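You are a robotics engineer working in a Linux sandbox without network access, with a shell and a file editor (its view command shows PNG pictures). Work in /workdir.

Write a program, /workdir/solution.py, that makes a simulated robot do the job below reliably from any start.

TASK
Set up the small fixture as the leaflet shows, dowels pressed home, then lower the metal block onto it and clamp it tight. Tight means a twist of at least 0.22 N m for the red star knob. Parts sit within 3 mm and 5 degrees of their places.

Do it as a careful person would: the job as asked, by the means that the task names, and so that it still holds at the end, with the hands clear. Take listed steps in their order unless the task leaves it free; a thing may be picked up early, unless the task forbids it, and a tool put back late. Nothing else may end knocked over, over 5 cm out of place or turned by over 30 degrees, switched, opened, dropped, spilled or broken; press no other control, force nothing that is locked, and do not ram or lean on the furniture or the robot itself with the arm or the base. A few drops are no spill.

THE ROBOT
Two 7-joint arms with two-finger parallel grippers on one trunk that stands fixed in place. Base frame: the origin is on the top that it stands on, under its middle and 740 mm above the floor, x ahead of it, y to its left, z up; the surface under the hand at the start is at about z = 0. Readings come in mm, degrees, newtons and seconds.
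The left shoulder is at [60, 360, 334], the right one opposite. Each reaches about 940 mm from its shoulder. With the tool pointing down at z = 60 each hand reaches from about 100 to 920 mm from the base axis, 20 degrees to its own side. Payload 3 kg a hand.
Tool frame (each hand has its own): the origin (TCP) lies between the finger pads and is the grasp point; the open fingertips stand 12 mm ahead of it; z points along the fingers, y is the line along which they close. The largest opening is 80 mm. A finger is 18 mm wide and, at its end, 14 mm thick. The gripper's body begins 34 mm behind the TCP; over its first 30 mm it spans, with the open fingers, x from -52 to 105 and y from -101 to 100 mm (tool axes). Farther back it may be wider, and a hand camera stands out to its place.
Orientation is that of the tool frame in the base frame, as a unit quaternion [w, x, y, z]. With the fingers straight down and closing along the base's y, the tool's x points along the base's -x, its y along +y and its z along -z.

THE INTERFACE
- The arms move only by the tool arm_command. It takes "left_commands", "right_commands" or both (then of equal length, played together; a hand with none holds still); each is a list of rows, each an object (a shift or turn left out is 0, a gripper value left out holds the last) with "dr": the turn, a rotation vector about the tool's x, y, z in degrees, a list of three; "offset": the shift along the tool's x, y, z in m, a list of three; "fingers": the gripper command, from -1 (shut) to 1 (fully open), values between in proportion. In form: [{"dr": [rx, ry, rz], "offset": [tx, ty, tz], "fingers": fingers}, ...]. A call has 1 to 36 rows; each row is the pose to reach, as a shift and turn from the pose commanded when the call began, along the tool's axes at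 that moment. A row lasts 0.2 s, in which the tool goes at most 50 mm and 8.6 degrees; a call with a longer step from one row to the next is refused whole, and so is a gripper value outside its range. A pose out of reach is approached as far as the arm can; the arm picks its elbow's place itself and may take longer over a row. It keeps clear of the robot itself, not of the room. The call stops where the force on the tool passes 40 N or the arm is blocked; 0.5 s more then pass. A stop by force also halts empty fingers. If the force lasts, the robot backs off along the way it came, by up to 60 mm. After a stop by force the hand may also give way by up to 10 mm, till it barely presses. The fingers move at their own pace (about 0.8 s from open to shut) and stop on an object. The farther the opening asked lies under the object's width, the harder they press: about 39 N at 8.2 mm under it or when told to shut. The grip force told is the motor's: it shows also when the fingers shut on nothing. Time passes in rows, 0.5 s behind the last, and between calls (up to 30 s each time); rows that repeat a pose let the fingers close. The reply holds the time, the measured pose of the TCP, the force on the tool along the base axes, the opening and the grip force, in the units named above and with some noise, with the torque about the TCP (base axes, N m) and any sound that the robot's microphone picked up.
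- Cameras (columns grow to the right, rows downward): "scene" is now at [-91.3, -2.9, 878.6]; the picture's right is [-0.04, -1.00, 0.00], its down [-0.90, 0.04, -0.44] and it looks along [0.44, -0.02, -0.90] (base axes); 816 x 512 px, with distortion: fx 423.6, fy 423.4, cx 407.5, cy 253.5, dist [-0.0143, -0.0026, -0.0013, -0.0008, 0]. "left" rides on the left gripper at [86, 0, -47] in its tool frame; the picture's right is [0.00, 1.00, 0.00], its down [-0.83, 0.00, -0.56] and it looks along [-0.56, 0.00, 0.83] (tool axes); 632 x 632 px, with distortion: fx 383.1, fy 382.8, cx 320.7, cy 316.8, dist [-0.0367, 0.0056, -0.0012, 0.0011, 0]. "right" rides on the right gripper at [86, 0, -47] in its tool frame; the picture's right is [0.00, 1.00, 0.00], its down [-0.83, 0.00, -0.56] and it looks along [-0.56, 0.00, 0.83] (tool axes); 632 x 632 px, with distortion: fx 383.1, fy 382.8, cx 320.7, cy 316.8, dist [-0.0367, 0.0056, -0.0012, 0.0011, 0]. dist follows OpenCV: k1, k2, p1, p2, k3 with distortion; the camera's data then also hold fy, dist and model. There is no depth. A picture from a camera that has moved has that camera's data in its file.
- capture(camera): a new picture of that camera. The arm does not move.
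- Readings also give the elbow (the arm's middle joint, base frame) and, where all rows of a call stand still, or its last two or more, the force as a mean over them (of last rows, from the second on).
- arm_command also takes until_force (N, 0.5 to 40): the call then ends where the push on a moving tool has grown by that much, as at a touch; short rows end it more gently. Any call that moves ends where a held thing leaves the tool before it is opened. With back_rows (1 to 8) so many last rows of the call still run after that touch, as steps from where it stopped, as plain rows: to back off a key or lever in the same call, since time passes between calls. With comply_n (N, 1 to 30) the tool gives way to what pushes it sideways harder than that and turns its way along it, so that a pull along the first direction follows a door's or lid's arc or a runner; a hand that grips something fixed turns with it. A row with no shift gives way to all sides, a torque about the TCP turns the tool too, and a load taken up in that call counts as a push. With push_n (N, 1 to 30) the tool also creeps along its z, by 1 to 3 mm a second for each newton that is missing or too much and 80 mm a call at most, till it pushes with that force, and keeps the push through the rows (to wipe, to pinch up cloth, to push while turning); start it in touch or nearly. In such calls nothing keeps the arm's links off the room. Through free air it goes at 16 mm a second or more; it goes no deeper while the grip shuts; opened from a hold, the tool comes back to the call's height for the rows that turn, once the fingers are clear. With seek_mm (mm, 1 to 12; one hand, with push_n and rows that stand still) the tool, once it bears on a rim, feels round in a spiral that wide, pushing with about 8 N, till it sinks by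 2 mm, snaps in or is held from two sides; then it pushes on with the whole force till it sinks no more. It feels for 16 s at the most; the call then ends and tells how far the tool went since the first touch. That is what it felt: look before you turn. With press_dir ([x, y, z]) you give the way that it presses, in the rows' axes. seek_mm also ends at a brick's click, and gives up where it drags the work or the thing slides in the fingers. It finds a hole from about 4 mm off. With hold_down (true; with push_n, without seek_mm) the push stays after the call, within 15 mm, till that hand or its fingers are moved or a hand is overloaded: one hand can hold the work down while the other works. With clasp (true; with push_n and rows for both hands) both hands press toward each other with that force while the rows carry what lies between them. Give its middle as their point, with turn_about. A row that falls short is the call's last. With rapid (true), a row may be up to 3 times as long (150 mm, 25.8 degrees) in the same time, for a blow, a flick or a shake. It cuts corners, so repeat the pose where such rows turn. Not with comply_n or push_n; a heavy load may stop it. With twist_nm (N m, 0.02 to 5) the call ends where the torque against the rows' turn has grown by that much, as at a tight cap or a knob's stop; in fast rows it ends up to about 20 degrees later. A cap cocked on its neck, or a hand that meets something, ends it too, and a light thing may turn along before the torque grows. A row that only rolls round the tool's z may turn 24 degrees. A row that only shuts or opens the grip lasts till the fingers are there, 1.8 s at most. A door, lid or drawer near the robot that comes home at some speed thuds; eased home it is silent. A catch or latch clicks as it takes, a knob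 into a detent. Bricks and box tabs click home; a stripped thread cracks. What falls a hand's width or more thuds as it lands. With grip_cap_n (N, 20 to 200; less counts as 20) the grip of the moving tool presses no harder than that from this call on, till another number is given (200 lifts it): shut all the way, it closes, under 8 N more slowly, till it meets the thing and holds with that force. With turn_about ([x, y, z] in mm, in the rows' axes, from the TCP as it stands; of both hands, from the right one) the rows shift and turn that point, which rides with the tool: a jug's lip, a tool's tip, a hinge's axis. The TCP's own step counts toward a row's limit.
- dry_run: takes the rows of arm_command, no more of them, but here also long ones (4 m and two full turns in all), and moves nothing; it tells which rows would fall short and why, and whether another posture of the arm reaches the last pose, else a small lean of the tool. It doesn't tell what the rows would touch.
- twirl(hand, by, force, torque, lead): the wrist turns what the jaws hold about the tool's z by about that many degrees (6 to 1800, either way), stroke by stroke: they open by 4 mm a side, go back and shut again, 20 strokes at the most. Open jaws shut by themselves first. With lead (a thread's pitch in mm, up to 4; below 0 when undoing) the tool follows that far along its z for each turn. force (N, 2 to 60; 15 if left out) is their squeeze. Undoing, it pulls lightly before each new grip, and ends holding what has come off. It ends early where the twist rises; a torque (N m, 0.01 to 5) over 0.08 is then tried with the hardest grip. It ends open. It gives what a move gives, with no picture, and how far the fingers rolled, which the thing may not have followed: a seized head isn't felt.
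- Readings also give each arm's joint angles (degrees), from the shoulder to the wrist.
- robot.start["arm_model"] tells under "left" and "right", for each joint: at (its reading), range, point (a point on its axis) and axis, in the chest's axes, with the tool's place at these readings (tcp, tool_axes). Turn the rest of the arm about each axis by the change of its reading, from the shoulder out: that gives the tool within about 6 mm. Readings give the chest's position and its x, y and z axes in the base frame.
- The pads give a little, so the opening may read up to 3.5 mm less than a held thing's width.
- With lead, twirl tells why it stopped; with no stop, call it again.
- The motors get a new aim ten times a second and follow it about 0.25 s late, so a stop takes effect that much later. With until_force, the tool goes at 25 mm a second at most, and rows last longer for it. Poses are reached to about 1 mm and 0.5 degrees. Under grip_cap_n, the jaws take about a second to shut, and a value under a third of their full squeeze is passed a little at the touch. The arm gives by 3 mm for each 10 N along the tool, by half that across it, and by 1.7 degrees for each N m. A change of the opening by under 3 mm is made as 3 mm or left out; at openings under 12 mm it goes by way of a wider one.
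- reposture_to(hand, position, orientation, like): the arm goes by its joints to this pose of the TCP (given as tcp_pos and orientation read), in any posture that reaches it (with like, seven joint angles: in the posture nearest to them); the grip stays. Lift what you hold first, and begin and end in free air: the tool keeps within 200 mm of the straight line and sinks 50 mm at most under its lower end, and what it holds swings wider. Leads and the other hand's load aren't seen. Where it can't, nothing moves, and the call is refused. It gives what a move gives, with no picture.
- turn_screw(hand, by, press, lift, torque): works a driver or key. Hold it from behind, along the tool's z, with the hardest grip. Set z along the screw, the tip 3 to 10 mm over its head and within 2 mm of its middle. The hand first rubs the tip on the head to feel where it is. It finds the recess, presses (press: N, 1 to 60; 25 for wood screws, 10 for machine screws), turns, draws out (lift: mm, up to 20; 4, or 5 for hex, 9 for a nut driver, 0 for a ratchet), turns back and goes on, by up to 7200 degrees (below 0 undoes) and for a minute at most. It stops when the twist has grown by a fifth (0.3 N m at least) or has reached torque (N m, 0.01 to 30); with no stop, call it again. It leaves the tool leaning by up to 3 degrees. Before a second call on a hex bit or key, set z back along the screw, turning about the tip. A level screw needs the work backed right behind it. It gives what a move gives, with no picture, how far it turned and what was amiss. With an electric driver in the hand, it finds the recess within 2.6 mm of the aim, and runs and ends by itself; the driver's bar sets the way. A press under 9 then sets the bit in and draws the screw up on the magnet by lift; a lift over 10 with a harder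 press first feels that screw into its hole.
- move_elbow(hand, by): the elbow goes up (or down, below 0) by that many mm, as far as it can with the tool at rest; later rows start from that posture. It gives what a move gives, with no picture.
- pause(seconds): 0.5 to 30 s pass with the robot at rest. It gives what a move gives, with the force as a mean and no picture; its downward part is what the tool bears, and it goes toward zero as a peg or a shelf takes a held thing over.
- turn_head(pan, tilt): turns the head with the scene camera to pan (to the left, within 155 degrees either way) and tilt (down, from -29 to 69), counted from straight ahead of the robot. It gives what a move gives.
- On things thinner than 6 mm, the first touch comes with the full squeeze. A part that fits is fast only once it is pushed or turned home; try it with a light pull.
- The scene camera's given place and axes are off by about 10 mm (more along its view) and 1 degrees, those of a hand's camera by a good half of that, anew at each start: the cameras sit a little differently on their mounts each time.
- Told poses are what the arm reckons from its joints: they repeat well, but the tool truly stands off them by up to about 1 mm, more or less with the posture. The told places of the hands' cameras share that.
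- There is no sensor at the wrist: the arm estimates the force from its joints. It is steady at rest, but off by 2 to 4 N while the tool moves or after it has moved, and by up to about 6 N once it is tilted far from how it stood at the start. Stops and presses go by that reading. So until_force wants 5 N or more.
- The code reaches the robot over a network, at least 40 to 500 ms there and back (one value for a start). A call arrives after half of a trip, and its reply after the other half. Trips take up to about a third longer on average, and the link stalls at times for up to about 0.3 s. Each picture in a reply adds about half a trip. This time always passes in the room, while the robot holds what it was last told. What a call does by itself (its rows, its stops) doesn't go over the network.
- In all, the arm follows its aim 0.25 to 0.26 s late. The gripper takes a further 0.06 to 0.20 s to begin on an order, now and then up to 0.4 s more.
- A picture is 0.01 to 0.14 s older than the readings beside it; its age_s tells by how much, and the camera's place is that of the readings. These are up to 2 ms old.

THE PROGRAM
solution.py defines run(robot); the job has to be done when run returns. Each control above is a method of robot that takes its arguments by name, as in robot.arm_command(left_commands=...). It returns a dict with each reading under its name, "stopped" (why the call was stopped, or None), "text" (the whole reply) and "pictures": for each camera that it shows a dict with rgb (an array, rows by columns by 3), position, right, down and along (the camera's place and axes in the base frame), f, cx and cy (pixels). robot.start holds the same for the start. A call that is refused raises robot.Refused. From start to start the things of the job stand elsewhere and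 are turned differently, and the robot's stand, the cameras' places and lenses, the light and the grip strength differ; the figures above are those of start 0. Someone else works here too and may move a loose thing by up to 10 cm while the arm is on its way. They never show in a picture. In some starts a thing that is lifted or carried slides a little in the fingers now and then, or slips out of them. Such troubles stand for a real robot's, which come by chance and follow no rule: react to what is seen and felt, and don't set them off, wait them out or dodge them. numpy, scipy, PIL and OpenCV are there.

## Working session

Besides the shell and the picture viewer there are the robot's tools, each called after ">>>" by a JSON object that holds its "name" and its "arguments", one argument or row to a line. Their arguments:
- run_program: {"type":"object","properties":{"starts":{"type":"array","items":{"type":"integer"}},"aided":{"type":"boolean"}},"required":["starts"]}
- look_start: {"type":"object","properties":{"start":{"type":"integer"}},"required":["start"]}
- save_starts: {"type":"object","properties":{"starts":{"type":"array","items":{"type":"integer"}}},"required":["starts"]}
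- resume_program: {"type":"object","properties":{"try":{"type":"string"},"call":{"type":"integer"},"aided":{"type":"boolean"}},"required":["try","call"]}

Start 0 reads:
clock: 0.0
left_tcp_pos: [448.8, 367.4, 343.7]
left_orientation: [0.0, 0.0, 1.0, 0.0]
left_contact_force: [0.0, 0.0, 0.0]
left_moment: [0.0, 0.0, 0.0]
left_gripper_width: 79.9
left_gripper_force: 0.0
left_joint angles: [-1.4, -28.6, 0.3, 145.6, 0.1, 63.0, -1.3]
left_elbow: [-18.9, 358.1, 651.0]
right_tcp_pos: [603.0, -77.0, 319.2]
right_orientation: [0.0, 0.0, 1.0, 0.0]
right_contact_force: [0.0, 0.0, 0.0]
right_moment: [0.0, 0.0, 0.0]
right_gripper_width: 79.9
right_gripper_force: 0.0
right_joint angles: [23.0, 11.7, 4.9, 105.3, -1.2, 63.0, 28.3]
right_elbow: [189.9, -297.0, 626.8]
chest position: [0.1, 0.3, 334.1]
chest axes: [[1.0, 0.0, 0.0], [0.0, 1.0, 0.0], [0.0, 0.0, 1.0]]
head pan, tilt: [-2.4, 63.9]
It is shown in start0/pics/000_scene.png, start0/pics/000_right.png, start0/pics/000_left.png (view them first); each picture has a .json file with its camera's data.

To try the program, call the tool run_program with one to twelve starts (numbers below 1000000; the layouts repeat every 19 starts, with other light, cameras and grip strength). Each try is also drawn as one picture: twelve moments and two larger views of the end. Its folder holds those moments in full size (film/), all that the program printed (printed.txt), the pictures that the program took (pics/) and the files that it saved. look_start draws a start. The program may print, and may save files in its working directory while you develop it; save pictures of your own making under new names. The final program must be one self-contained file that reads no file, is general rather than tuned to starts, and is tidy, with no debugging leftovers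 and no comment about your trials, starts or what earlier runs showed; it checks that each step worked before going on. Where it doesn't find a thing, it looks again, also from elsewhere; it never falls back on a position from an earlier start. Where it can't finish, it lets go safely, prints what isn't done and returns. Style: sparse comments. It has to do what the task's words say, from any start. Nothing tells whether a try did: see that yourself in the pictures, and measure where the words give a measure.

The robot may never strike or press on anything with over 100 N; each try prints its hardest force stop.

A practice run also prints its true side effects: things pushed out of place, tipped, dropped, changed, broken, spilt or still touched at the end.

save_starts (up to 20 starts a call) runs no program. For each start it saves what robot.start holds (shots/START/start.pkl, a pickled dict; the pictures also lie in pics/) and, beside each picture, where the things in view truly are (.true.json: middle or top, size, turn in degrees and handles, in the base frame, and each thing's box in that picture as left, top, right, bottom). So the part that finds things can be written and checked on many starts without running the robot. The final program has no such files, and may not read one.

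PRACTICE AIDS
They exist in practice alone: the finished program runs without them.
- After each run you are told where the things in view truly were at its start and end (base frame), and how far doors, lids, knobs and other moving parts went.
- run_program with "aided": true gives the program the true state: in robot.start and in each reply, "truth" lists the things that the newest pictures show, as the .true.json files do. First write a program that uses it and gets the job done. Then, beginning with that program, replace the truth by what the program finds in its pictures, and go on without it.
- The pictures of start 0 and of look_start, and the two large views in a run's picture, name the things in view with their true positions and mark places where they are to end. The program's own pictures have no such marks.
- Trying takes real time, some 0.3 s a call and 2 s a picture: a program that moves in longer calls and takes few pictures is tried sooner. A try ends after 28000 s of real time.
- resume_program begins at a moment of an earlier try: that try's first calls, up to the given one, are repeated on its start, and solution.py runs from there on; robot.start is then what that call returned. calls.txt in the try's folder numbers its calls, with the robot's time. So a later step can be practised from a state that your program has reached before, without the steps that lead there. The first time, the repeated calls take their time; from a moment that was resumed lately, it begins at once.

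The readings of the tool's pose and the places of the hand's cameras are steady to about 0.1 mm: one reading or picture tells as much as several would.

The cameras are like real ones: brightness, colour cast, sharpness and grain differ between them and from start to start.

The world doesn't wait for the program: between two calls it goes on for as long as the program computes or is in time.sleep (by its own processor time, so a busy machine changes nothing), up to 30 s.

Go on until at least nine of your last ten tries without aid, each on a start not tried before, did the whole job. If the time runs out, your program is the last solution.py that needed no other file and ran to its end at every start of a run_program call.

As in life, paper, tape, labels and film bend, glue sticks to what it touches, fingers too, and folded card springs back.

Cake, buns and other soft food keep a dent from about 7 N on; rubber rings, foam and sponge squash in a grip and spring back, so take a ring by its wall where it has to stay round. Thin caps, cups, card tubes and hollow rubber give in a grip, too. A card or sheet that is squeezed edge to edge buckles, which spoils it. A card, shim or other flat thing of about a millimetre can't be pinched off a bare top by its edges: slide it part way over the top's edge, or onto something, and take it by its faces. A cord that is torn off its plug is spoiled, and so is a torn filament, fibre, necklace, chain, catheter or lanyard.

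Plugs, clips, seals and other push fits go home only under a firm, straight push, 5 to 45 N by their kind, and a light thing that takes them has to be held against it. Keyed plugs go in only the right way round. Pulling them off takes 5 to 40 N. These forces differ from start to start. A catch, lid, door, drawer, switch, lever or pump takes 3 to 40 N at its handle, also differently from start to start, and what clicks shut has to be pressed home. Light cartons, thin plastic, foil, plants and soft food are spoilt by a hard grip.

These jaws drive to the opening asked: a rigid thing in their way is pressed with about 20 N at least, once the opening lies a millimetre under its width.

View /workdir/start0/pics/000_scene.png

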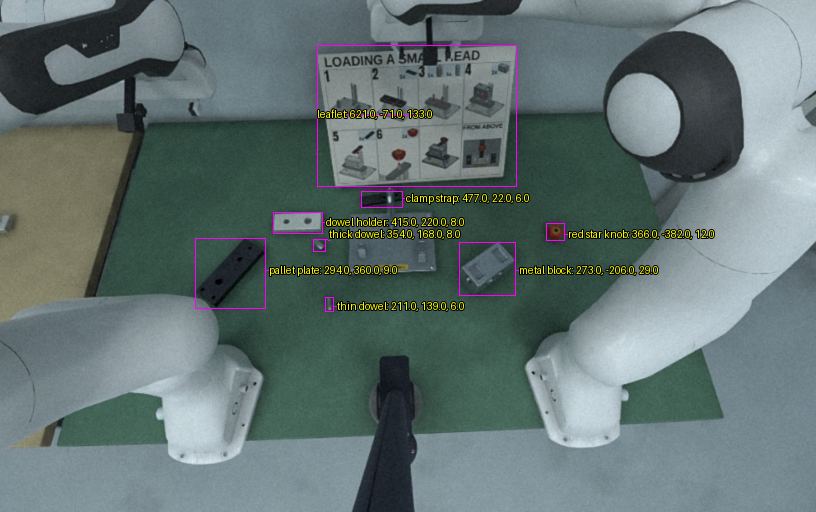

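View /workdir/start0/pics/000_right.png

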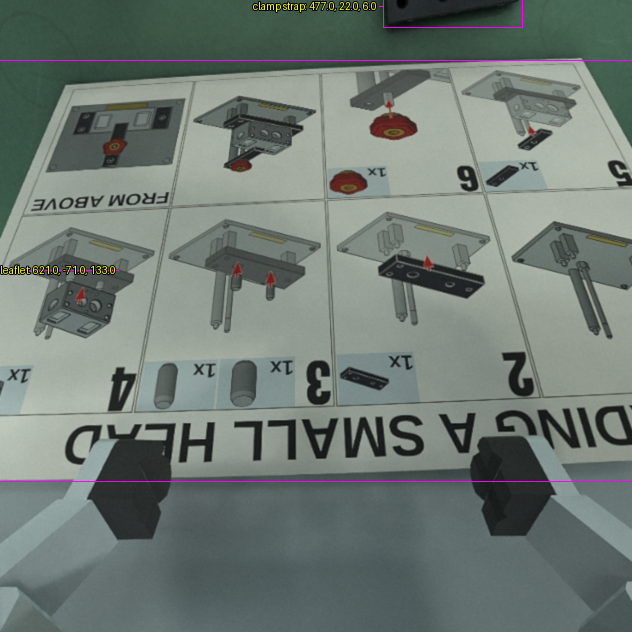

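View /workdir/start0/pics/000_left.png

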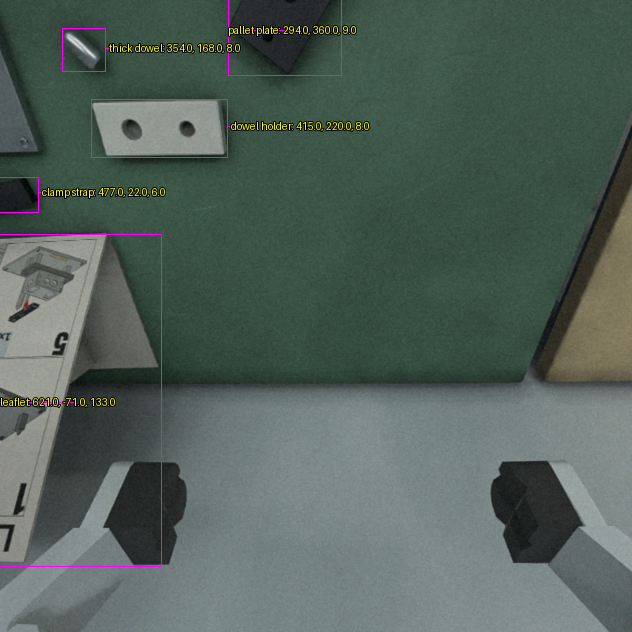

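```bash
cd /workdir; ls -laR . | head -50; cat start0/pics/*.json; nproc; free -g; python3 -c "import cv2, numpy, scipy, sys; print(cv2.__version__, numpy.__version__, scipy.__version__, sys.version)"
```

```text
.:
total 16
drwxr-xr-x  4 agent agent 4096 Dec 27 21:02 .
drwxr-xr-x 22 root  root  4096 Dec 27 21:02 ..
drwxr-xr-x  2 agent agent 4096 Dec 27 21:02 pics
drwxr-xr-x  3 agent agent 4096 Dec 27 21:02 start0

./pics:
total 8
drwxr-xr-x 2 agent agent 4096 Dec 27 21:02 .
drwxr-xr-x 4 agent agent 4096 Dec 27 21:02 ..

./start0:
total 12
drwxr-xr-x 3 agent agent 4096 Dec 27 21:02 .
drwxr-xr-x 4 agent agent 4096 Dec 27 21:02 ..
drwxr-xr-x 2 agent agent 4096 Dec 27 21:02 pics

./start0/pics:
total 1664
drwxr-xr-x 2 agent agent   4096 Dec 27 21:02 .
drwxr-xr-x 3 agent agent   4096 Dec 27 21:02 ..
-rw-r--r-- 1 agent agent    273 Jan  1  1970 000_left.json
-rw-r--r-- 1 agent agent 569329 Jan  1  1970 000_left.png
-rw-r--r-- 1 agent agent    273 Jan  1  1970 000_right.json
-rw-r--r-- 1 agent agent 500030 Jan  1  1970 000_right.png
-rw-r--r-- 1 agent agent    272 Jan  1  1970 000_scene.json
-rw-r--r-- 1 agent agent 609445 Jan  1  1970 000_scene.png
{"position": [362.5, 367.1, 391.0], "right": [0.0023, 1.0, -0.0011], "down": [0.8269, -0.0013, 0.5623], "along": [0.5623, -0.0022, -0.8269], "f": 383.1, "cx": 320.7, "cy": 316.8, "fy": 382.8, "dist": [-0.0367, 0.0056, -0.0012, 0.0011, 0], "model": "radial", "age_s": 0.036}{"position": [517.9, -75.7, 366.4], "right": [0.0018, 1.0, -0.0021], "down": [0.8271, -0.0003, 0.5621], "along": [0.5621, -0.0028, -0.8271], "f": 383.1, "cx": 320.7, "cy": 316.8, "fy": 382.8, "dist": [-0.0367, 0.0056, -0.0012, 0.0011, 0], "model": "radial", "age_s": 0.032}{"position": [-91.3, -2.9, 878.6], "right": [-0.0423, -0.9991, 0.0], "down": [-0.897, 0.038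, -0.4403], "along": [0.44, -0.0186, -0.8978], "f": 423.6, "cx": 407.5, "cy": 253.5, "fy": 423.4, "dist": [-0.0143, -0.0026, -0.0013, -0.0008, 0], "model": "radial", "age_s": 0.043}2
               total        used        free      shared  buff/cache   available
Mem:               3           0           3           0           0           3
Swap:              0           0           0
4.12.0 2.3.5 1.16.1 3.13.15 (main, Aug  5 2026, 12:25:43) [GCC 15.3.0]
```

>>> {"name": "save_starts", "arguments": {
  "starts": [0,1,2,3,4,5,6,7,8,9,10,11,12,13,14,15,16,17,18]
}}

```text
shots/0: start.pkl, pics/000_scene.true.json, pics/000_right.true.json, pics/000_left.true.json
shots/1: start.pkl, pics/000_scene.true.json, pics/000_right.true.json, pics/000_left.true.json
shots/2: start.pkl, pics/000_scene.true.json, pics/000_right.true.json, pics/000_left.true.json
shots/3: start.pkl, pics/000_scene.true.json, pics/000_right.true.json, pics/000_left.true.json
shots/4: start.pkl, pics/000_scene.true.json, pics/000_right.true.json, pics/000_left.true.json
shots/5: start.pkl, pics/000_scene.true.json, pics/000_right.true.json, pics/000_left.true.json
shots/6: start.pkl, pics/000_scene.true.json, pics/000_right.true.json, pics/000_left.true.json
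shots/7: start.pkl, pics/000_scene.true.json, pics/000_right.true.json, pics/000_left.true.json
shots/8: start.pkl, pics/000_scene.true.json, pics/000_right.true.json, pics/000_left.true.json
shots/9: start.pkl, pics/000_scene.true.json, pics/000_right.true.json, pics/000_left.true.json
shots/10: start.pkl, pics/000_scene.true.json, pics/000_right.true.json, pics/000_left.true.json
shots/11: start.pkl, pics/000_scene.true.json, pics/000_right.true.json, pics/000_left.true.json
shots/12: start.pkl, pics/000_scene.true.json, pics/000_right.true.json, pics/000_left.true.json
shots/13: start.pkl, pics/000_scene.true.json, pics/000_right.true.json, pics/000_left.true.json
shots/14: start.pkl, pics/000_scene.true.json, pics/000_right.true.json, pics/000_left.true.json
shots/15: start.pkl, pics/000_scene.true.json, pics/000_right.true.json, pics/000_left.true.json
shots/16: start.pkl, pics/000_scene.true.json, pics/000_right.true.json, pics/000_left.true.json
shots/17: start.pkl, pics/000_scene.true.json, pics/000_right.true.json, pics/000_left.true.json
shots/18: start.pkl, pics/000_scene.true.json, pics/000_right.true.json, pics/000_left.true.json
```

>>> {"name": "look_start", "arguments": {
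  "start": 1
}}

```text
clock: 0.0
left_tcp_pos: [480.5, 66.7, 403.7]
left_orientation: [0.0, -0.001, 1.0, 0.0]
left_contact_force: [0.0, 0.0, 0.0]
left_moment: [0.0, 0.0, 0.0]
left_gripper_width: 80.1
left_gripper_force: 0.1
left_joint angles: [28.1, -8.5, 6.4, 117.6, 1.0, 70.9, 34.1]
left_elbow: [86.0, 335.7, 658.9]
right_tcp_pos: [462.4, -315.5, 316.5]
right_orientation: [0.0, 0.0, 1.0, 0.001]
right_contact_force: [0.0, 0.0, 0.0]
right_moment: [0.0, 0.0, 0.0]
right_gripper_width: 80.1
right_gripper_force: 0.1
right_joint angles: [3.2, -23.9, 2.9, 145.8, 1.5, 58.1, 5.1]
right_elbow: [7.0, -359.0, 655.8]
chest position: [0.0, 0.0, 333.9]
chest axes: [[1.0, 0.0004, 0.0], [-0.0004, 1.0, 0.0], [0.0, 0.0, 1.0]]
head pan, tilt: [-12.5, 63.9]
pictures: runs/002_start1/pics/000_scene.png, runs/002_start1/pics/000_right.png, runs/002_start1/pics/000_left.png
```

```bash
cd /workdir; ls shots/0 shots/0/pics; cat shots/0/pics/000_scene.true.json; echo; python3 -c "
import pickle
d=pickle.load(open('shots/0/start.pkl','rb'))
for k,v in d.items():
    if k=='pictures':
        for c,p in v.items(): print(c,{a:(b.shape if hasattr(b,'shape') else b) for a,b in p.items()})
    else: print(k,':',v)
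"
```

```text
shots/0:
pics
start.pkl

shots/0/pics:
000_left.json
000_left.png
000_left.true.json
000_right.json
000_right.png
000_right.true.json
000_scene.json
000_scene.png
000_scene.true.json
{"time_s": 0.0, "things": [{"name": "pallet plate", "centre": [294.0, 360.0, 9.0], "size": [158.0, 56.0, 18.0], "yaw": 144.0, "tilt": 0, "foot_top_z": [0.0, 18.0], "box": [195, 238, 265, 308]}, {"name": "metal block", "centre": [273.0, -206.0, 29.0], "size": [104.0, 56.0, 58.0], "yaw": -56.0, "tilt": 0, "foot_top_z": [0.0, 58.0], "box": [459, 242, 515, 295]}, {"name": "clamp strap", "centre": [477.0, 22.0, 6.0], "size": [24.0, 98.0, 12.0], "yaw": -171.0, "tilt": 0, "foot_top_z": [0.0, 12.0], "box": [361, 191, 402, 207]}, {"name": "thin dowel", "centre": [211.0, 139.0, 6.0], "size": [12.0, 12.0, 28.0], "yaw": 12.0, "tilt": 90, "foot_top_z": [0.0, 12.0], "box": [325, 297, 333, 311]}, {"name": "thick dowel", "centre": [354.0, 168.0, 8.0], "size": [16.0, 16.0, 28.0], "yaw": -37.0, "tilt": 90, "foot_top_z": [0.0, 16.0], "box": [313, 239, 325, 251]}, {"name": "red star knob", "centre": [366.0, -382.0, 12.0], "size": [38.0, 37.0, 23.0], "yaw": 69.0, "tilt": 0, "foot_top_z": [0.0, 23.0], "box": [546, 223, 564, 240]}, {"name": "leaflet", "centre": [621.0, -71.0, 133.0], "size": [420.0, 193.0, 265.0], "yaw": -88.0, "tilt": 0, "foot_top_z": [0.0, 265.0], "box": [317, 45, 516, 186]}, {"name": "dowel holder", "centre": [415.0, 220.0, 8.0], "size": [110.0, 44.0, 16.0], "yaw": -90.0, "tilt": 0, "foot_top_z": [0.0, 16.0], "box": [273, 212, 322, 233]}]}
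stopped : None
text : clock: 0.0
left_tcp_pos: [448.8, 367.4, 343.7]
left_orientation: [0.0, 0.0, 1.0, 0.0]
left_contact_force: [0.0, 0.0, 0.0]
left_moment: [0.0, 0.0, 0.0]
left_gripper_width: 79.9
left_gripper_force: 0.0
left_joint angles: [-1.4, -28.6, 0.3, 145.6, 0.1, 63.0, -1.3]
left_elbow: [-18.9, 358.1, 651.0]
right_tcp_pos: [603.0, -77.0, 319.2]
right_orientation: [0.0, 0.0, 1.0, 0.0]
right_contact_force: [0.0, 0.0, 0.0]
right_moment: [0.0, 0.0, 0.0]
right_gripper_width: 79.9
right_gripper_force: 0.0
right_joint angles: [23.0, 11.7, 4.9, 105.3, -1.2, 63.0, 28.3]
right_elbow: [189.9, -297.0, 626.8]
chest position: [0.1, 0.3, 334.1]
chest axes: [[1.0, 0.0, 0.0], [0.0, 1.0, 0.0], [0.0, 0.0, 1.0]]
head pan, tilt: [-2.4, 63.9]
clock : 0.0
left_tcp_pos : [448.8, 367.4, 343.7]
left_orientation : [0.0, 0.0, 1.0, 0.0]
left_contact_force : [0.0, 0.0, 0.0]
left_moment : [0.0, 0.0, 0.0]
left_gripper_width : 79.9
left_gripper_force : 0.0
left_joint angles : [-1.4, -28.6, 0.3, 145.6, 0.1, 63.0, -1.3]
left_elbow : [-18.9, 358.1, 651.0]
right_tcp_pos : [603.0, -77.0, 319.2]
right_orientation : [0.0, 0.0, 1.0, 0.0]
right_contact_force : [0.0, 0.0, 0.0]
right_moment : [0.0, 0.0, 0.0]
right_gripper_width : 79.9
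right_gripper_force : 0.0
right_joint angles : [23.0, 11.7, 4.9, 105.3, -1.2, 63.0, 28.3]
right_elbow : [189.9, -297.0, 626.8]
chest position : [0.1, 0.3, 334.1]
chest axes : [[1.0, 0.0, 0.0], [0.0, 1.0, 0.0], [0.0, 0.0, 1.0]]
head pan, tilt : [-2.4, 63.9]
scene {'position': (3,), 'right': (3,), 'down': (3,), 'along': (3,), 'f': 423.6, 'cx': 407.5, 'cy': 253.5, 'fy': 423.4, 'dist': (5,), 'model': 'radial', 'age_s': 0.043, 'rgb': (512, 816, 3)}
right {'position': (3,), 'right': (3,), 'down': (3,), 'along': (3,), 'f': 383.1, 'cx': 320.7, 'cy': 316.8, 'fy': 382.8, 'dist': (5,), 'model': 'radial', 'age_s': 0.032, 'rgb': (632, 632, 3)}
left {'position': (3,), 'right': (3,), 'down': (3,), 'along': (3,), 'f': 383.1, 'cx': 320.7, 'cy': 316.8, 'fy': 382.8, 'dist': (5,), 'model': 'radial', 'age_s': 0.036, 'rgb': (632, 632, 3)}
arm_model : {'left': {'at': [-1.43, -28.64, 0.32, 145.58, 0.14, 63.02, -1.25], 'range': [[-164.0, 164.0], [-99.0, 99.0], [-164.0, 164.0], [6.0, 174.0], [-164.0, 164.0], [-33.0, 179.0], [-209.0, 119.0]], 'point': [[60.0, 360.0, 0.0], [60.0, 360.0, 0.0], [-91.4, 356.2, 277.4], [-19.0, 357.6, 316.9], [360.6, 365.5, 216.5], [360.6, 365.5, 216.5], [448.7, 367.4, 109.6]], 'axis': [[0.0, 0.0, -1.0], [-0.0249, 0.9997, 0.0], [0.4792, 0.012, -0.8776], [-0.0201, 0.9998, 0.0027], [-0.8913, -0.0191, 0.453], [-0.0212, 0.9998, 0.0005], [-0.0007, -0.0005, 1.0]], 'slides': [False, False, False, False, False, False, False], 'tcp': [448.7, 367.4, 9.6], 'tool_axes': [[-1.0, 0.0007, -0.0007], [0.0007, 1.0, 0.0005], [0.0007, 0.0005, -1.0]]}, 'right': {'at': [22.99, 11.71, 4.89, 105.31, -1.15, 63.01, 28.31], 'range': [[-164.0, 164.0], [-99.0, 99.0], [-164.0, 164.0], [6.0, 174.0], [-164.0, 164.0], [-33.0, 179.0], [-209.0, 119.0]], 'point': [[60.0, -360.0, 0.0], [60.0, -360.0, 0.0],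 [119.0, -335.0, 309.5], [190.4, -297.0, 292.8], [525.5, -118.6, 192.1], [525.5, -118.6, 192.1], [603.0, -76.9, 85.1]], 'axis': [[0.0, 0.0, 1.0], [-0.3906, 0.9206, 0.0], [0.1868, 0.0792, 0.9792], [-0.466, 0.8846, 0.0173], [0.7848, 0.4223, -0.4536], [-0.4741, 0.8805, -0.0007], [0.0006, -0.0004, -1.0]], 'slides': [False, False, False, False, False, False, False], 'tcp': [603.1, -76.9, -14.9], 'tool_axes': [[-1.0, 0.0001, -0.0006], [0.0001, 1.0, -0.0004], [0.0006, -0.0004, -1.0]]}}
```

View /workdir/runs/002_start1/pics/000_scene.png

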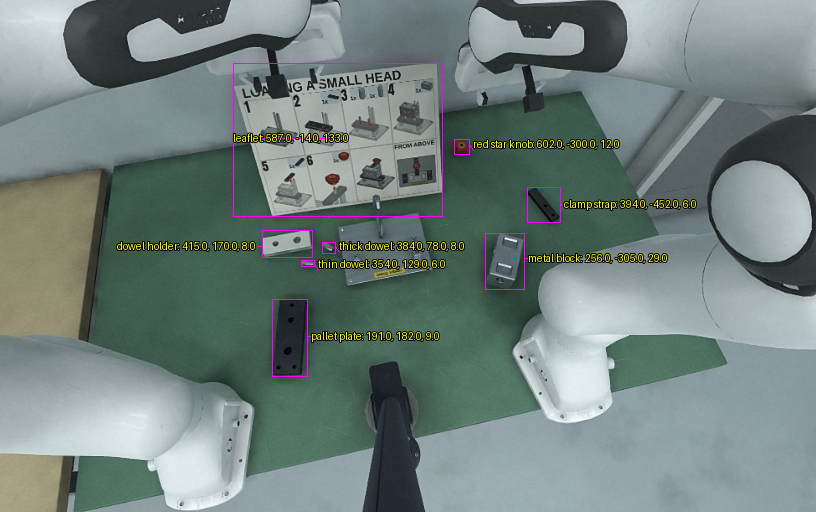

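```bash
cd /workdir; mkdir -p dev; cat > dev/listtruth.py <<'E'
import json,glob,pickle
T={}
for s in range(19):
    th={}
    for c in ['scene','left','right']:
        for t in json.load(open(f'shots/{s}/pics/000_{c}.true.json'))['things']:
            th.setdefault(t['name'],t)
    T[s]=th
names=sorted({n for s in T for n in T[s]})
for n in names:
    print(n)
    for s in T:
        t=T[s].get(n)
        print('  ',s, None if t is None else (t['centre'],t['size'],t['yaw'],t['tilt'],{k:v for k,v in t.items() if k not in('name','centre','size','yaw','tilt','box','foot_top_z')}))
for s in range(19):
    d=pickle.load(open(f'shots/{s}/start.pkl','rb'))
    print(s,d['left_tcp_pos'],d['right_tcp_pos'],d['head pan, tilt'],d['pictures']['scene']['position'],d['chest position'])
E
python3 dev/listtruth.py
python3 -c "
import cv2,numpy as np
for k in range(0,19,4):
    ims=[cv2.imread(f'shots/{s}/pics/000_scene.png') if s<19 else np.zeros((512,816,3),np.uint8) for s in range(k,k+4)]
    cv2.imwrite(f'dev/m{k}.png',np.vstack([np.hstack(ims[:2]),np.hstack(ims[2:])]))
"
```

```text
clamp strap
   0 ([477.0, 22.0, 6.0], [24.0, 98.0, 12.0], -171.0, 0, {})
   1 ([394.0, -452.0, 6.0], [24.0, 98.0, 12.0], 107.0, 0, {})
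   2 ([179.0, -253.0, 6.0], [24.0, 98.0, 12.0], 63.0, 0, {})
   3 ([231.0, -277.0, 6.0], [24.0, 98.0, 12.0], 8.0, 0, {})
   4 ([397.0, -311.0, 6.0], [24.0, 98.0, 12.0], 20.0, 0, {})
   5 ([432.0, -319.0, 6.0], [24.0, 98.0, 12.0], -139.0, 0, {})
   6 ([343.0, -392.0, 6.0], [24.0, 98.0, 12.0], -141.0, 0, {})
   7 ([409.0, -387.0, 6.0], [24.0, 98.0, 12.0], -65.0, 0, {})
   8 ([390.0, -306.0, 6.0], [24.0, 98.0, 12.0], -46.0, 0, {})
   9 ([445.0, -322.0, 6.0], [24.0, 98.0, 12.0], -162.0, 0, {})
   10 ([344.0, -240.0, 6.0], [24.0, 98.0, 12.0], -97.0, 0, {})
   11 ([352.0, -403.0, 6.0], [24.0, 98.0, 12.0], 81.0, 0, {})
   12 ([232.0, -290.0, 6.0], [24.0, 98.0, 12.0], -124.0, 0, {})
   13 ([289.0, -302.0, 6.0], [24.0, 98.0, 12.0], 9.0, 0, {})
   14 ([198.0, -56.0, 6.0], [24.0, 98.0, 12.0], 142.0, 0, {})
   15 ([263.0, -259.0, 6.0], [24.0, 98.0, 12.0], 111.0, 0, {})
   16 ([392.0, -323.0, 6.0], [24.0, 98.0, 12.0], 27.0, 0, {})
   17 ([275.0, -396.0, 6.0], [24.0, 98.0, 12.0], 41.0, 0, {})
   18 ([337.0, -166.0, 6.0], [24.0, 98.0, 12.0], -147.0, 0, {})
dowel holder
   0 ([415.0, 220.0, 8.0], [110.0, 44.0, 16.0], -90.0, 0, {})
   1 ([415.0, 170.0, 8.0], [110.0, 44.0, 16.0], -90.0, 0, {})
   2 ([415.0, 270.0, 8.0], [110.0, 44.0, 16.0], -90.0, 0, {})
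   3 ([415.0, 70.0, 8.0], [110.0, 44.0, 16.0], -90.0, 0, {})
   4 ([365.0, 220.0, 8.0], [110.0, 44.0, 16.0], -90.0, 0, {})
   5 ([415.0, 120.0, 8.0], [110.0, 44.0, 16.0], -90.0, 0, {})
   6 ([365.0, 220.0, 8.0], [110.0, 44.0, 16.0], -90.0, 0, {})
   7 ([415.0, 170.0, 8.0], [110.0, 44.0, 16.0], -90.0, 0, {})
   8 ([415.0, 170.0, 8.0], [110.0, 44.0, 16.0], -90.0, 0, {})
   9 ([415.0, 270.0, 8.0], [110.0, 44.0, 16.0], -90.0, 0, {})
   10 None
   11 ([415.0, 120.0, 8.0], [110.0, 44.0, 16.0], -90.0, 0, {})
   12 ([365.0, 120.0, 8.0], [110.0, 44.0, 16.0], -90.0, 0, {})
   13 ([315.0, 120.0, 8.0], [110.0, 44.0, 16.0], -90.0, 0, {})
   14 ([415.0, 170.0, 8.0], [110.0, 44.0, 16.0], -90.0, 0, {})
   15 ([415.0, 270.0, 8.0], [110.0, 44.0, 16.0], -90.0, 0, {})
   16 ([415.0, 270.0, 8.0], [110.0, 44.0, 16.0], -90.0, 0, {})
   17 ([415.0, 170.0, 8.0], [110.0, 44.0, 16.0], -90.0, 0, {})
   18 ([415.0, 270.0, 8.0], [110.0, 44.0, 16.0], -90.0, 0, {})
leaflet
   0 ([621.0, -71.0, 133.0], [420.0, 193.0, 265.0], -88.0, 0, {})
   1 ([587.0, -14.0, 133.0], [420.0, 193.0, 265.0], -93.0, 0, {})
   2 ([623.0, -6.0, 133.0], [420.0, 193.0, 265.0], -88.0, 0, {})
   3 ([587.0, -58.0, 133.0], [420.0, 193.0, 265.0], -81.0, 0, {})
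   4 ([553.0, -61.0, 133.0], [420.0, 193.0, 265.0], -87.0, 0, {})
   5 ([626.0, -42.0, 133.0], [420.0, 193.0, 265.0], -88.0, 0, {})
   6 ([549.0, -34.0, 133.0], [420.0, 193.0, 265.0], -97.0, 0, {})
   7 ([584.0, -116.0, 133.0], [420.0, 193.0, 265.0], -95.0, 0, {})
   8 ([631.0, -35.0, 133.0], [420.0, 193.0, 265.0], -90.0, 0, {})
   9 ([604.0, 91.0, 133.0], [420.0, 193.0, 265.0], -86.0, 0, {})
   10 ([515.0, 89.0, 133.0], [420.0, 193.0, 265.0], -90.0, 0, {})
   11 ([612.0, -82.0, 133.0], [420.0, 193.0, 265.0], -92.0, 0, {})
   12 ([567.0, -114.0, 133.0], [420.0, 193.0, 265.0], -90.0, 0, {})
   13 ([524.0, -100.0, 133.0], [420.0, 193.0, 265.0], -90.0, 0, {})
   14 ([581.0, -57.0, 133.0], [420.0, 193.0, 265.0], -92.0, 0, {})
   15 ([597.0, 53.0, 133.0], [420.0, 193.0, 265.0], -90.0, 0, {})
   16 ([630.0, 44.0, 133.0], [420.0, 193.0, 265.0], -90.0, 0, {})
   17 ([623.0, -94.0, 133.0], [420.0, 193.0, 265.0], -92.0, 0, {})
   18 ([580.0, 190.0, 133.0], [420.0, 193.0, 265.0], -98.0, 0, {})
metal block
   0 ([273.0, -206.0, 29.0], [104.0, 56.0, 58.0], -56.0, 0, {})
   1 ([256.0, -305.0, 29.0], [104.0, 56.0, 58.0], 151.0, 0, {})
   2 ([147.0, -57.0, 29.0], [104.0, 56.0, 58.0], 180.0, 0, {})
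   3 ([339.0, -334.0, 29.0], [104.0, 56.0, 58.0], 104.0, 0, {})
   4 ([267.0, -259.0, 29.0], [104.0, 56.0, 58.0], -42.0, 0, {})
   5 ([168.0, -106.0, 29.0], [104.0, 56.0, 58.0], 160.0, 0, {})
   6 ([205.0, -197.0, 29.0], [104.0, 56.0, 58.0], -11.0, 0, {})
   7 ([198.0, -63.0, 29.0], [104.0, 56.0, 58.0], 104.0, 0, {})
   8 ([237.0, -273.0, 29.0], [104.0, 56.0, 58.0], 59.0, 0, {})
   9 ([124.0, -136.0, 29.0], [104.0, 56.0, 58.0], 171.0, 0, {})
   10 ([83.0, -196.0, 29.0], [104.0, 56.0, 58.0], -130.0, 0, {})
   11 ([219.0, -314.0, 29.0], [104.0, 56.0, 58.0], -59.0, 0, {})
   12 ([397.0, -334.0, 29.0], [104.0, 56.0, 58.0], -43.0, 0, {})
   13 ([452.0, -390.0, 29.0], [104.0, 56.0, 58.0], -89.0, 0, {})
   14 ([382.0, -243.0, 29.0], [104.0, 56.0, 58.0], 126.0, 0, {})
   15 ([180.0, -50.0, 29.0], [104.0, 56.0, 58.0], 62.0, 0, {})
   16 ([237.0, -141.0, 29.0], [104.0, 56.0, 58.0], 10.0, 0, {})
   17 ([207.0, -205.0, 29.0], [104.0, 56.0, 58.0], 65.0, 0, {})
   18 ([301.0, -301.0, 29.0], [104.0, 56.0, 58.0], -138.0, 0, {})
pallet plate
   0 ([294.0, 360.0, 9.0], [158.0, 56.0, 18.0], 144.0, 0, {})
   1 ([191.0, 182.0, 9.0], [158.0, 56.0, 18.0], 170.0, 0, {})
   2 ([245.0, 259.0, 9.0], [158.0, 56.0, 18.0], 41.0, 0, {})
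   3 ([293.0, 187.0, 9.0], [158.0, 56.0, 18.0], 180.0, 0, {})
   4 ([149.0, 163.0, 9.0], [158.0, 56.0, 18.0], -87.0, 0, {})
   5 ([377.0, 263.0, 9.0], [158.0, 56.0, 18.0], 164.0, 0, {})
   6 ([76.0, 140.0, 9.0], [158.0, 56.0, 18.0], -46.0, 0, {})
   7 ([224.0, 247.0, 9.0], [158.0, 56.0, 18.0], 134.0, 0, {})
   8 ([254.0, 324.0, 9.0], [158.0, 56.0, 18.0], -164.0, 0, {})
   9 ([124.0, 135.0, 9.0], [158.0, 56.0, 18.0], -158.0, 0, {})
   10 ([180.0, 201.0, 9.0], [158.0, 56.0, 18.0], 161.0, 0, {})
   11 ([155.0, 179.0, 9.0], [158.0, 56.0, 18.0], -104.0, 0, {})
   12 ([127.0, 173.0, 9.0], [158.0, 56.0, 18.0], 113.0, 0, {})
   13 ([160.0, 114.0, 9.0], [158.0, 56.0, 18.0], 64.0, 0, {})
   14 ([173.0, 216.0, 9.0], [158.0, 56.0, 18.0], 151.0, 0, {})
   15 ([294.0, 336.0, 9.0], [158.0, 56.0, 18.0], -85.0, 0, {})
   16 ([240.0, 300.0, 9.0], [158.0, 56.0, 18.0], 124.0, 0, {})
   17 ([178.0, 44.0, 9.0], [158.0, 56.0, 18.0], -101.0, 0, {})
   18 ([254.0, 244.0, 9.0], [158.0, 56.0, 18.0], 136.0, 0, {})
red star knob
   0 ([366.0, -382.0, 12.0], [38.0, 37.0, 23.0], 69.0, 0, {})
   1 ([602.0, -300.0, 12.0], [38.0, 37.0, 23.0], 88.0, 0, {})
   2 ([405.0, -249.0, 12.0], [38.0, 37.0, 23.0], 110.0, 0, {})
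   3 None
   4 ([206.0, -114.0, 12.0], [38.0, 37.0, 23.0], -63.0, 0, {})
   5 ([459.0, -512.0, 12.0], [38.0, 37.0, 23.0], -117.0, 0, {})
   6 ([375.0, -202.0, 12.0], [38.0, 37.0, 23.0], -110.0, 0, {})
   7 ([299.0, -225.0, 12.0], [38.0, 37.0, 23.0], 30.0, 0, {})
   8 ([496.0, -272.0, 12.0], [38.0, 37.0, 23.0], 96.0, 0, {})
   9 ([264.0, -212.0, 12.0], [38.0, 37.0, 23.0], 113.0, 0, {})
   10 ([444.0, -191.0, 12.0], [38.0, 37.0, 23.0], -41.0, 0, {})
   11 ([559.0, -439.0, 12.0], [38.0, 37.0, 23.0], -4.0, 0, {})
   12 ([250.0, -482.0, 12.0], [38.0, 37.0, 23.0], 168.0, 0, {})
   13 None
   14 ([189.0, -286.0, 12.0], [38.0, 37.0, 23.0], 168.0, 0, {})
   15 ([433.0, -175.0, 12.0], [38.0, 37.0, 23.0], -29.0, 0, {})
   16 ([362.0, -119.0, 12.0], [38.0, 37.0, 23.0], 143.0, 0, {})
   17 ([473.0, -155.0, 12.0], [38.0, 37.0, 23.0], 91.0, 0, {})
   18 ([257.0, -102.0, 12.0], [38.0, 37.0, 23.0], -45.0, 0, {})
thick dowel
   0 ([354.0, 168.0, 8.0], [16.0, 16.0, 28.0], -37.0, 90, {})
   1 ([384.0, 78.0, 8.0], [16.0, 16.0, 28.0], -137.0, 90, {})
   2 ([168.0, 54.0, 8.0], [16.0, 16.0, 28.0], -172.0, 90, {})
   3 ([315.0, 24.0, 8.0], [16.0, 16.0, 28.0], 113.0, 90, {})
   4 ([306.0, 195.0, 8.0], [16.0, 16.0, 28.0], 6.0, 90, {})
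   5 ([175.0, 56.0, 8.0], [16.0, 16.0, 28.0], 23.0, 90, {})
   6 ([210.0, -104.0, 8.0], [16.0, 16.0, 28.0], 30.0, 90, {})
   7 ([312.0, 120.0, 8.0], [16.0, 16.0, 28.0], 20.0, 90, {})
   8 ([349.0, 117.0, 8.0], [16.0, 16.0, 28.0], 151.0, 90, {})
   9 ([287.0, 338.0, 8.0], [16.0, 16.0, 28.0], 83.0, 90, {})
   10 ([295.0, 190.0, 8.0], [16.0, 16.0, 28.0], 59.0, 90, {})
   11 ([476.0, 53.0, 8.0], [16.0, 16.0, 28.0], 0.0, 90, {})
   12 ([304.0, 74.0, 8.0], [16.0, 16.0, 28.0], -41.0, 90, {})
   13 ([374.0, -55.0, 8.0], [16.0, 16.0, 28.0], 22.0, 90, {})
   14 ([238.0, 67.0, 8.0], [16.0, 16.0, 28.0], -176.0, 90, {})
   15 ([226.0, 80.0, 8.0], [16.0, 16.0, 28.0], -90.0, 90, {})
   16 ([469.0, 20.0, 8.0], [16.0, 16.0, 28.0], -48.0, 90, {})
   17 ([556.0, 199.0, 8.0], [16.0, 16.0, 28.0], 32.0, 90, {})
   18 ([377.0, 187.0, 8.0], [16.0, 16.0, 28.0], 28.0, 90, {})
thin dowel
   0 ([211.0, 139.0, 6.0], [12.0, 12.0, 28.0], 12.0, 90, {})
   1 ([354.0, 129.0, 6.0], [12.0, 12.0, 28.0], 161.0, 90, {})
   2 ([301.0, 420.0, 6.0], [12.0, 12.0, 28.0], 106.0, 90, {})
   3 ([220.0, 1.0, 6.0], [12.0, 12.0, 28.0], 38.0, 90, {})
   4 ([262.0, 160.0, 6.0], [12.0, 12.0, 28.0], 25.0, 90, {})
   5 ([231.0, 18.0, 6.0], [12.0, 12.0, 28.0], -175.0, 90, {})
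   6 ([298.0, 193.0, 6.0], [12.0, 12.0, 28.0], -25.0, 90, {})
   7 ([488.0, 181.0, 6.0], [12.0, 12.0, 28.0], 111.0, 90, {})
   8 ([389.0, 305.0, 6.0], [12.0, 12.0, 28.0], -118.0, 90, {})
   9 ([442.0, 173.0, 6.0], [12.0, 12.0, 28.0], 157.0, 90, {})
   10 ([312.0, 399.0, 6.0], [12.0, 12.0, 28.0], -95.0, 90, {})
   11 ([478.0, -48.0, 6.0], [12.0, 12.0, 28.0], 128.0, 90, {})
   12 ([169.0, -112.0, 6.0], [12.0, 12.0, 28.0], 163.0, 90, {})
   13 ([359.0, 199.0, 6.0], [12.0, 12.0, 28.0], 75.0, 90, {})
   14 ([437.0, 64.0, 6.0], [12.0, 12.0, 28.0], 162.0, 90, {})
   15 ([396.0, 384.0, 6.0], [12.0, 12.0, 28.0], 58.0, 90, {})
   16 ([324.0, 181.0, 6.0], [12.0, 12.0, 28.0], 21.0, 90, {})
   17 ([495.0, 132.0, 6.0], [12.0, 12.0, 28.0], 82.0, 90, {})
   18 ([187.0, 65.0, 6.0], [12.0, 12.0, 28.0], 0.0, 90, {})
0 [448.8, 367.4, 343.7] [603.0, -77.0, 319.2] [-2.4, 63.9] [-91.3  -2.9 878.6] [0.1, 0.3, 334.1]
1 [480.5, 66.7, 403.7] [462.4, -315.5, 316.5] [-12.5, 63.9] [-92.8 -14.9 878.7] [0.0, 0.0, 333.9]
2 [519.4, 354.9, 387.5] [589.2, -121.3, 328.6] [6.6, 67.3] [-96.8   7.3 874.7] [0.1, -0.1, 334.2]
3 [550.7, 111.3, 310.6] [532.9, -376.9, 415.8] [-30.6, 68.8] [-107.2  -31.3  873.1] [-0.1, -0.0, 334.1]
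4 [485.3, 290.4, 381.3] [620.5, -288.2, 326.1] [-5.2, 67.4] [-96.8  -5.7 874.6] [0.2, 0.1, 334.0]
5 [510.4, 215.5, 311.7] [534.7, -223.7, 404.5] [-9.8, 64.4] [-93.  -11.6 878.1] [0.0, 0.0, 334.0]
6 [531.5, 69.6, 391.2] [410.3, -323.4, 355.5] [-13.4, 70.9] [-103.6  -13.4  870.8] [-0.0, 0.2, 333.9]
7 [558.7, 217.7, 320.6] [636.2, -254.6, 329.0] [2.6, 64.5] [-92.2   3.  877.9] [-0.1, 0.1, 333.8]
8 [562.7, 289.0, 344.5] [488.0, -180.9, 369.6] [8.5, 63.3] [-91.2  10.3 879.3] [-0.1, 0.0, 334.0]
9 [451.6, 301.8, 351.0] [505.9, -123.0, 392.2] [-6.4, 65.3] [-93.8  -7.5 877. ] [-0.2, -0.1, 333.9]
10 [564.1, 362.3, 413.9] [573.0, -359.6, 389.3] [-1.6, 67.5] [-96.8  -1.8 874.5] [0.1, 0.0, 334.1]
11 [660.7, 153.9, 380.7] [438.3, -333.0, 348.2] [-4.5, 64.7] [-92.7  -5.3 877.7] [-0.0, 0.1, 333.9]
12 [513.6, 117.6, 340.6] [588.2, -296.6, 412.6] [-5.2, 65.7] [-94.2  -6.  876.5] [-0.1, -0.0, 334.2]
13 [483.3, 40.8, 409.5] [457.7, -322.0, 318.3] [-14.0, 65.5] [-95.7 -16.1 876.8] [0.0, 0.1, 334.0]
14 [522.4, 371.9, 365.4] [665.4, -191.6, 318.6] [-4.7, 66.9] [-95.9  -5.4 875.2] [-0.2, 0.1, 333.9]
15 [507.9, 272.3, 407.9] [532.7, -120.2, 340.7] [-1.0, 65.9] [-94.3  -1.2 876.3] [0.0, -0.0, 334.0]
16 [611.3, 325.8, 399.2] [597.6, -280.5, 413.1] [-5.7, 65.4] [-93.9  -6.6 876.9] [-0.1, -0.3, 333.9]
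17 [655.7, 183.6, 348.1] [446.4, -270.0, 319.5] [-9.9, 64.8] [-93.6 -11.6 877.6] [-0.0, -0.0, 333.9]
18 [528.6, 423.6, 319.4] [640.0, -139.8, 373.1] [-5.0, 65.9] [-94.5  -5.8 876.3] [0.0, -0.1, 333.8]
```

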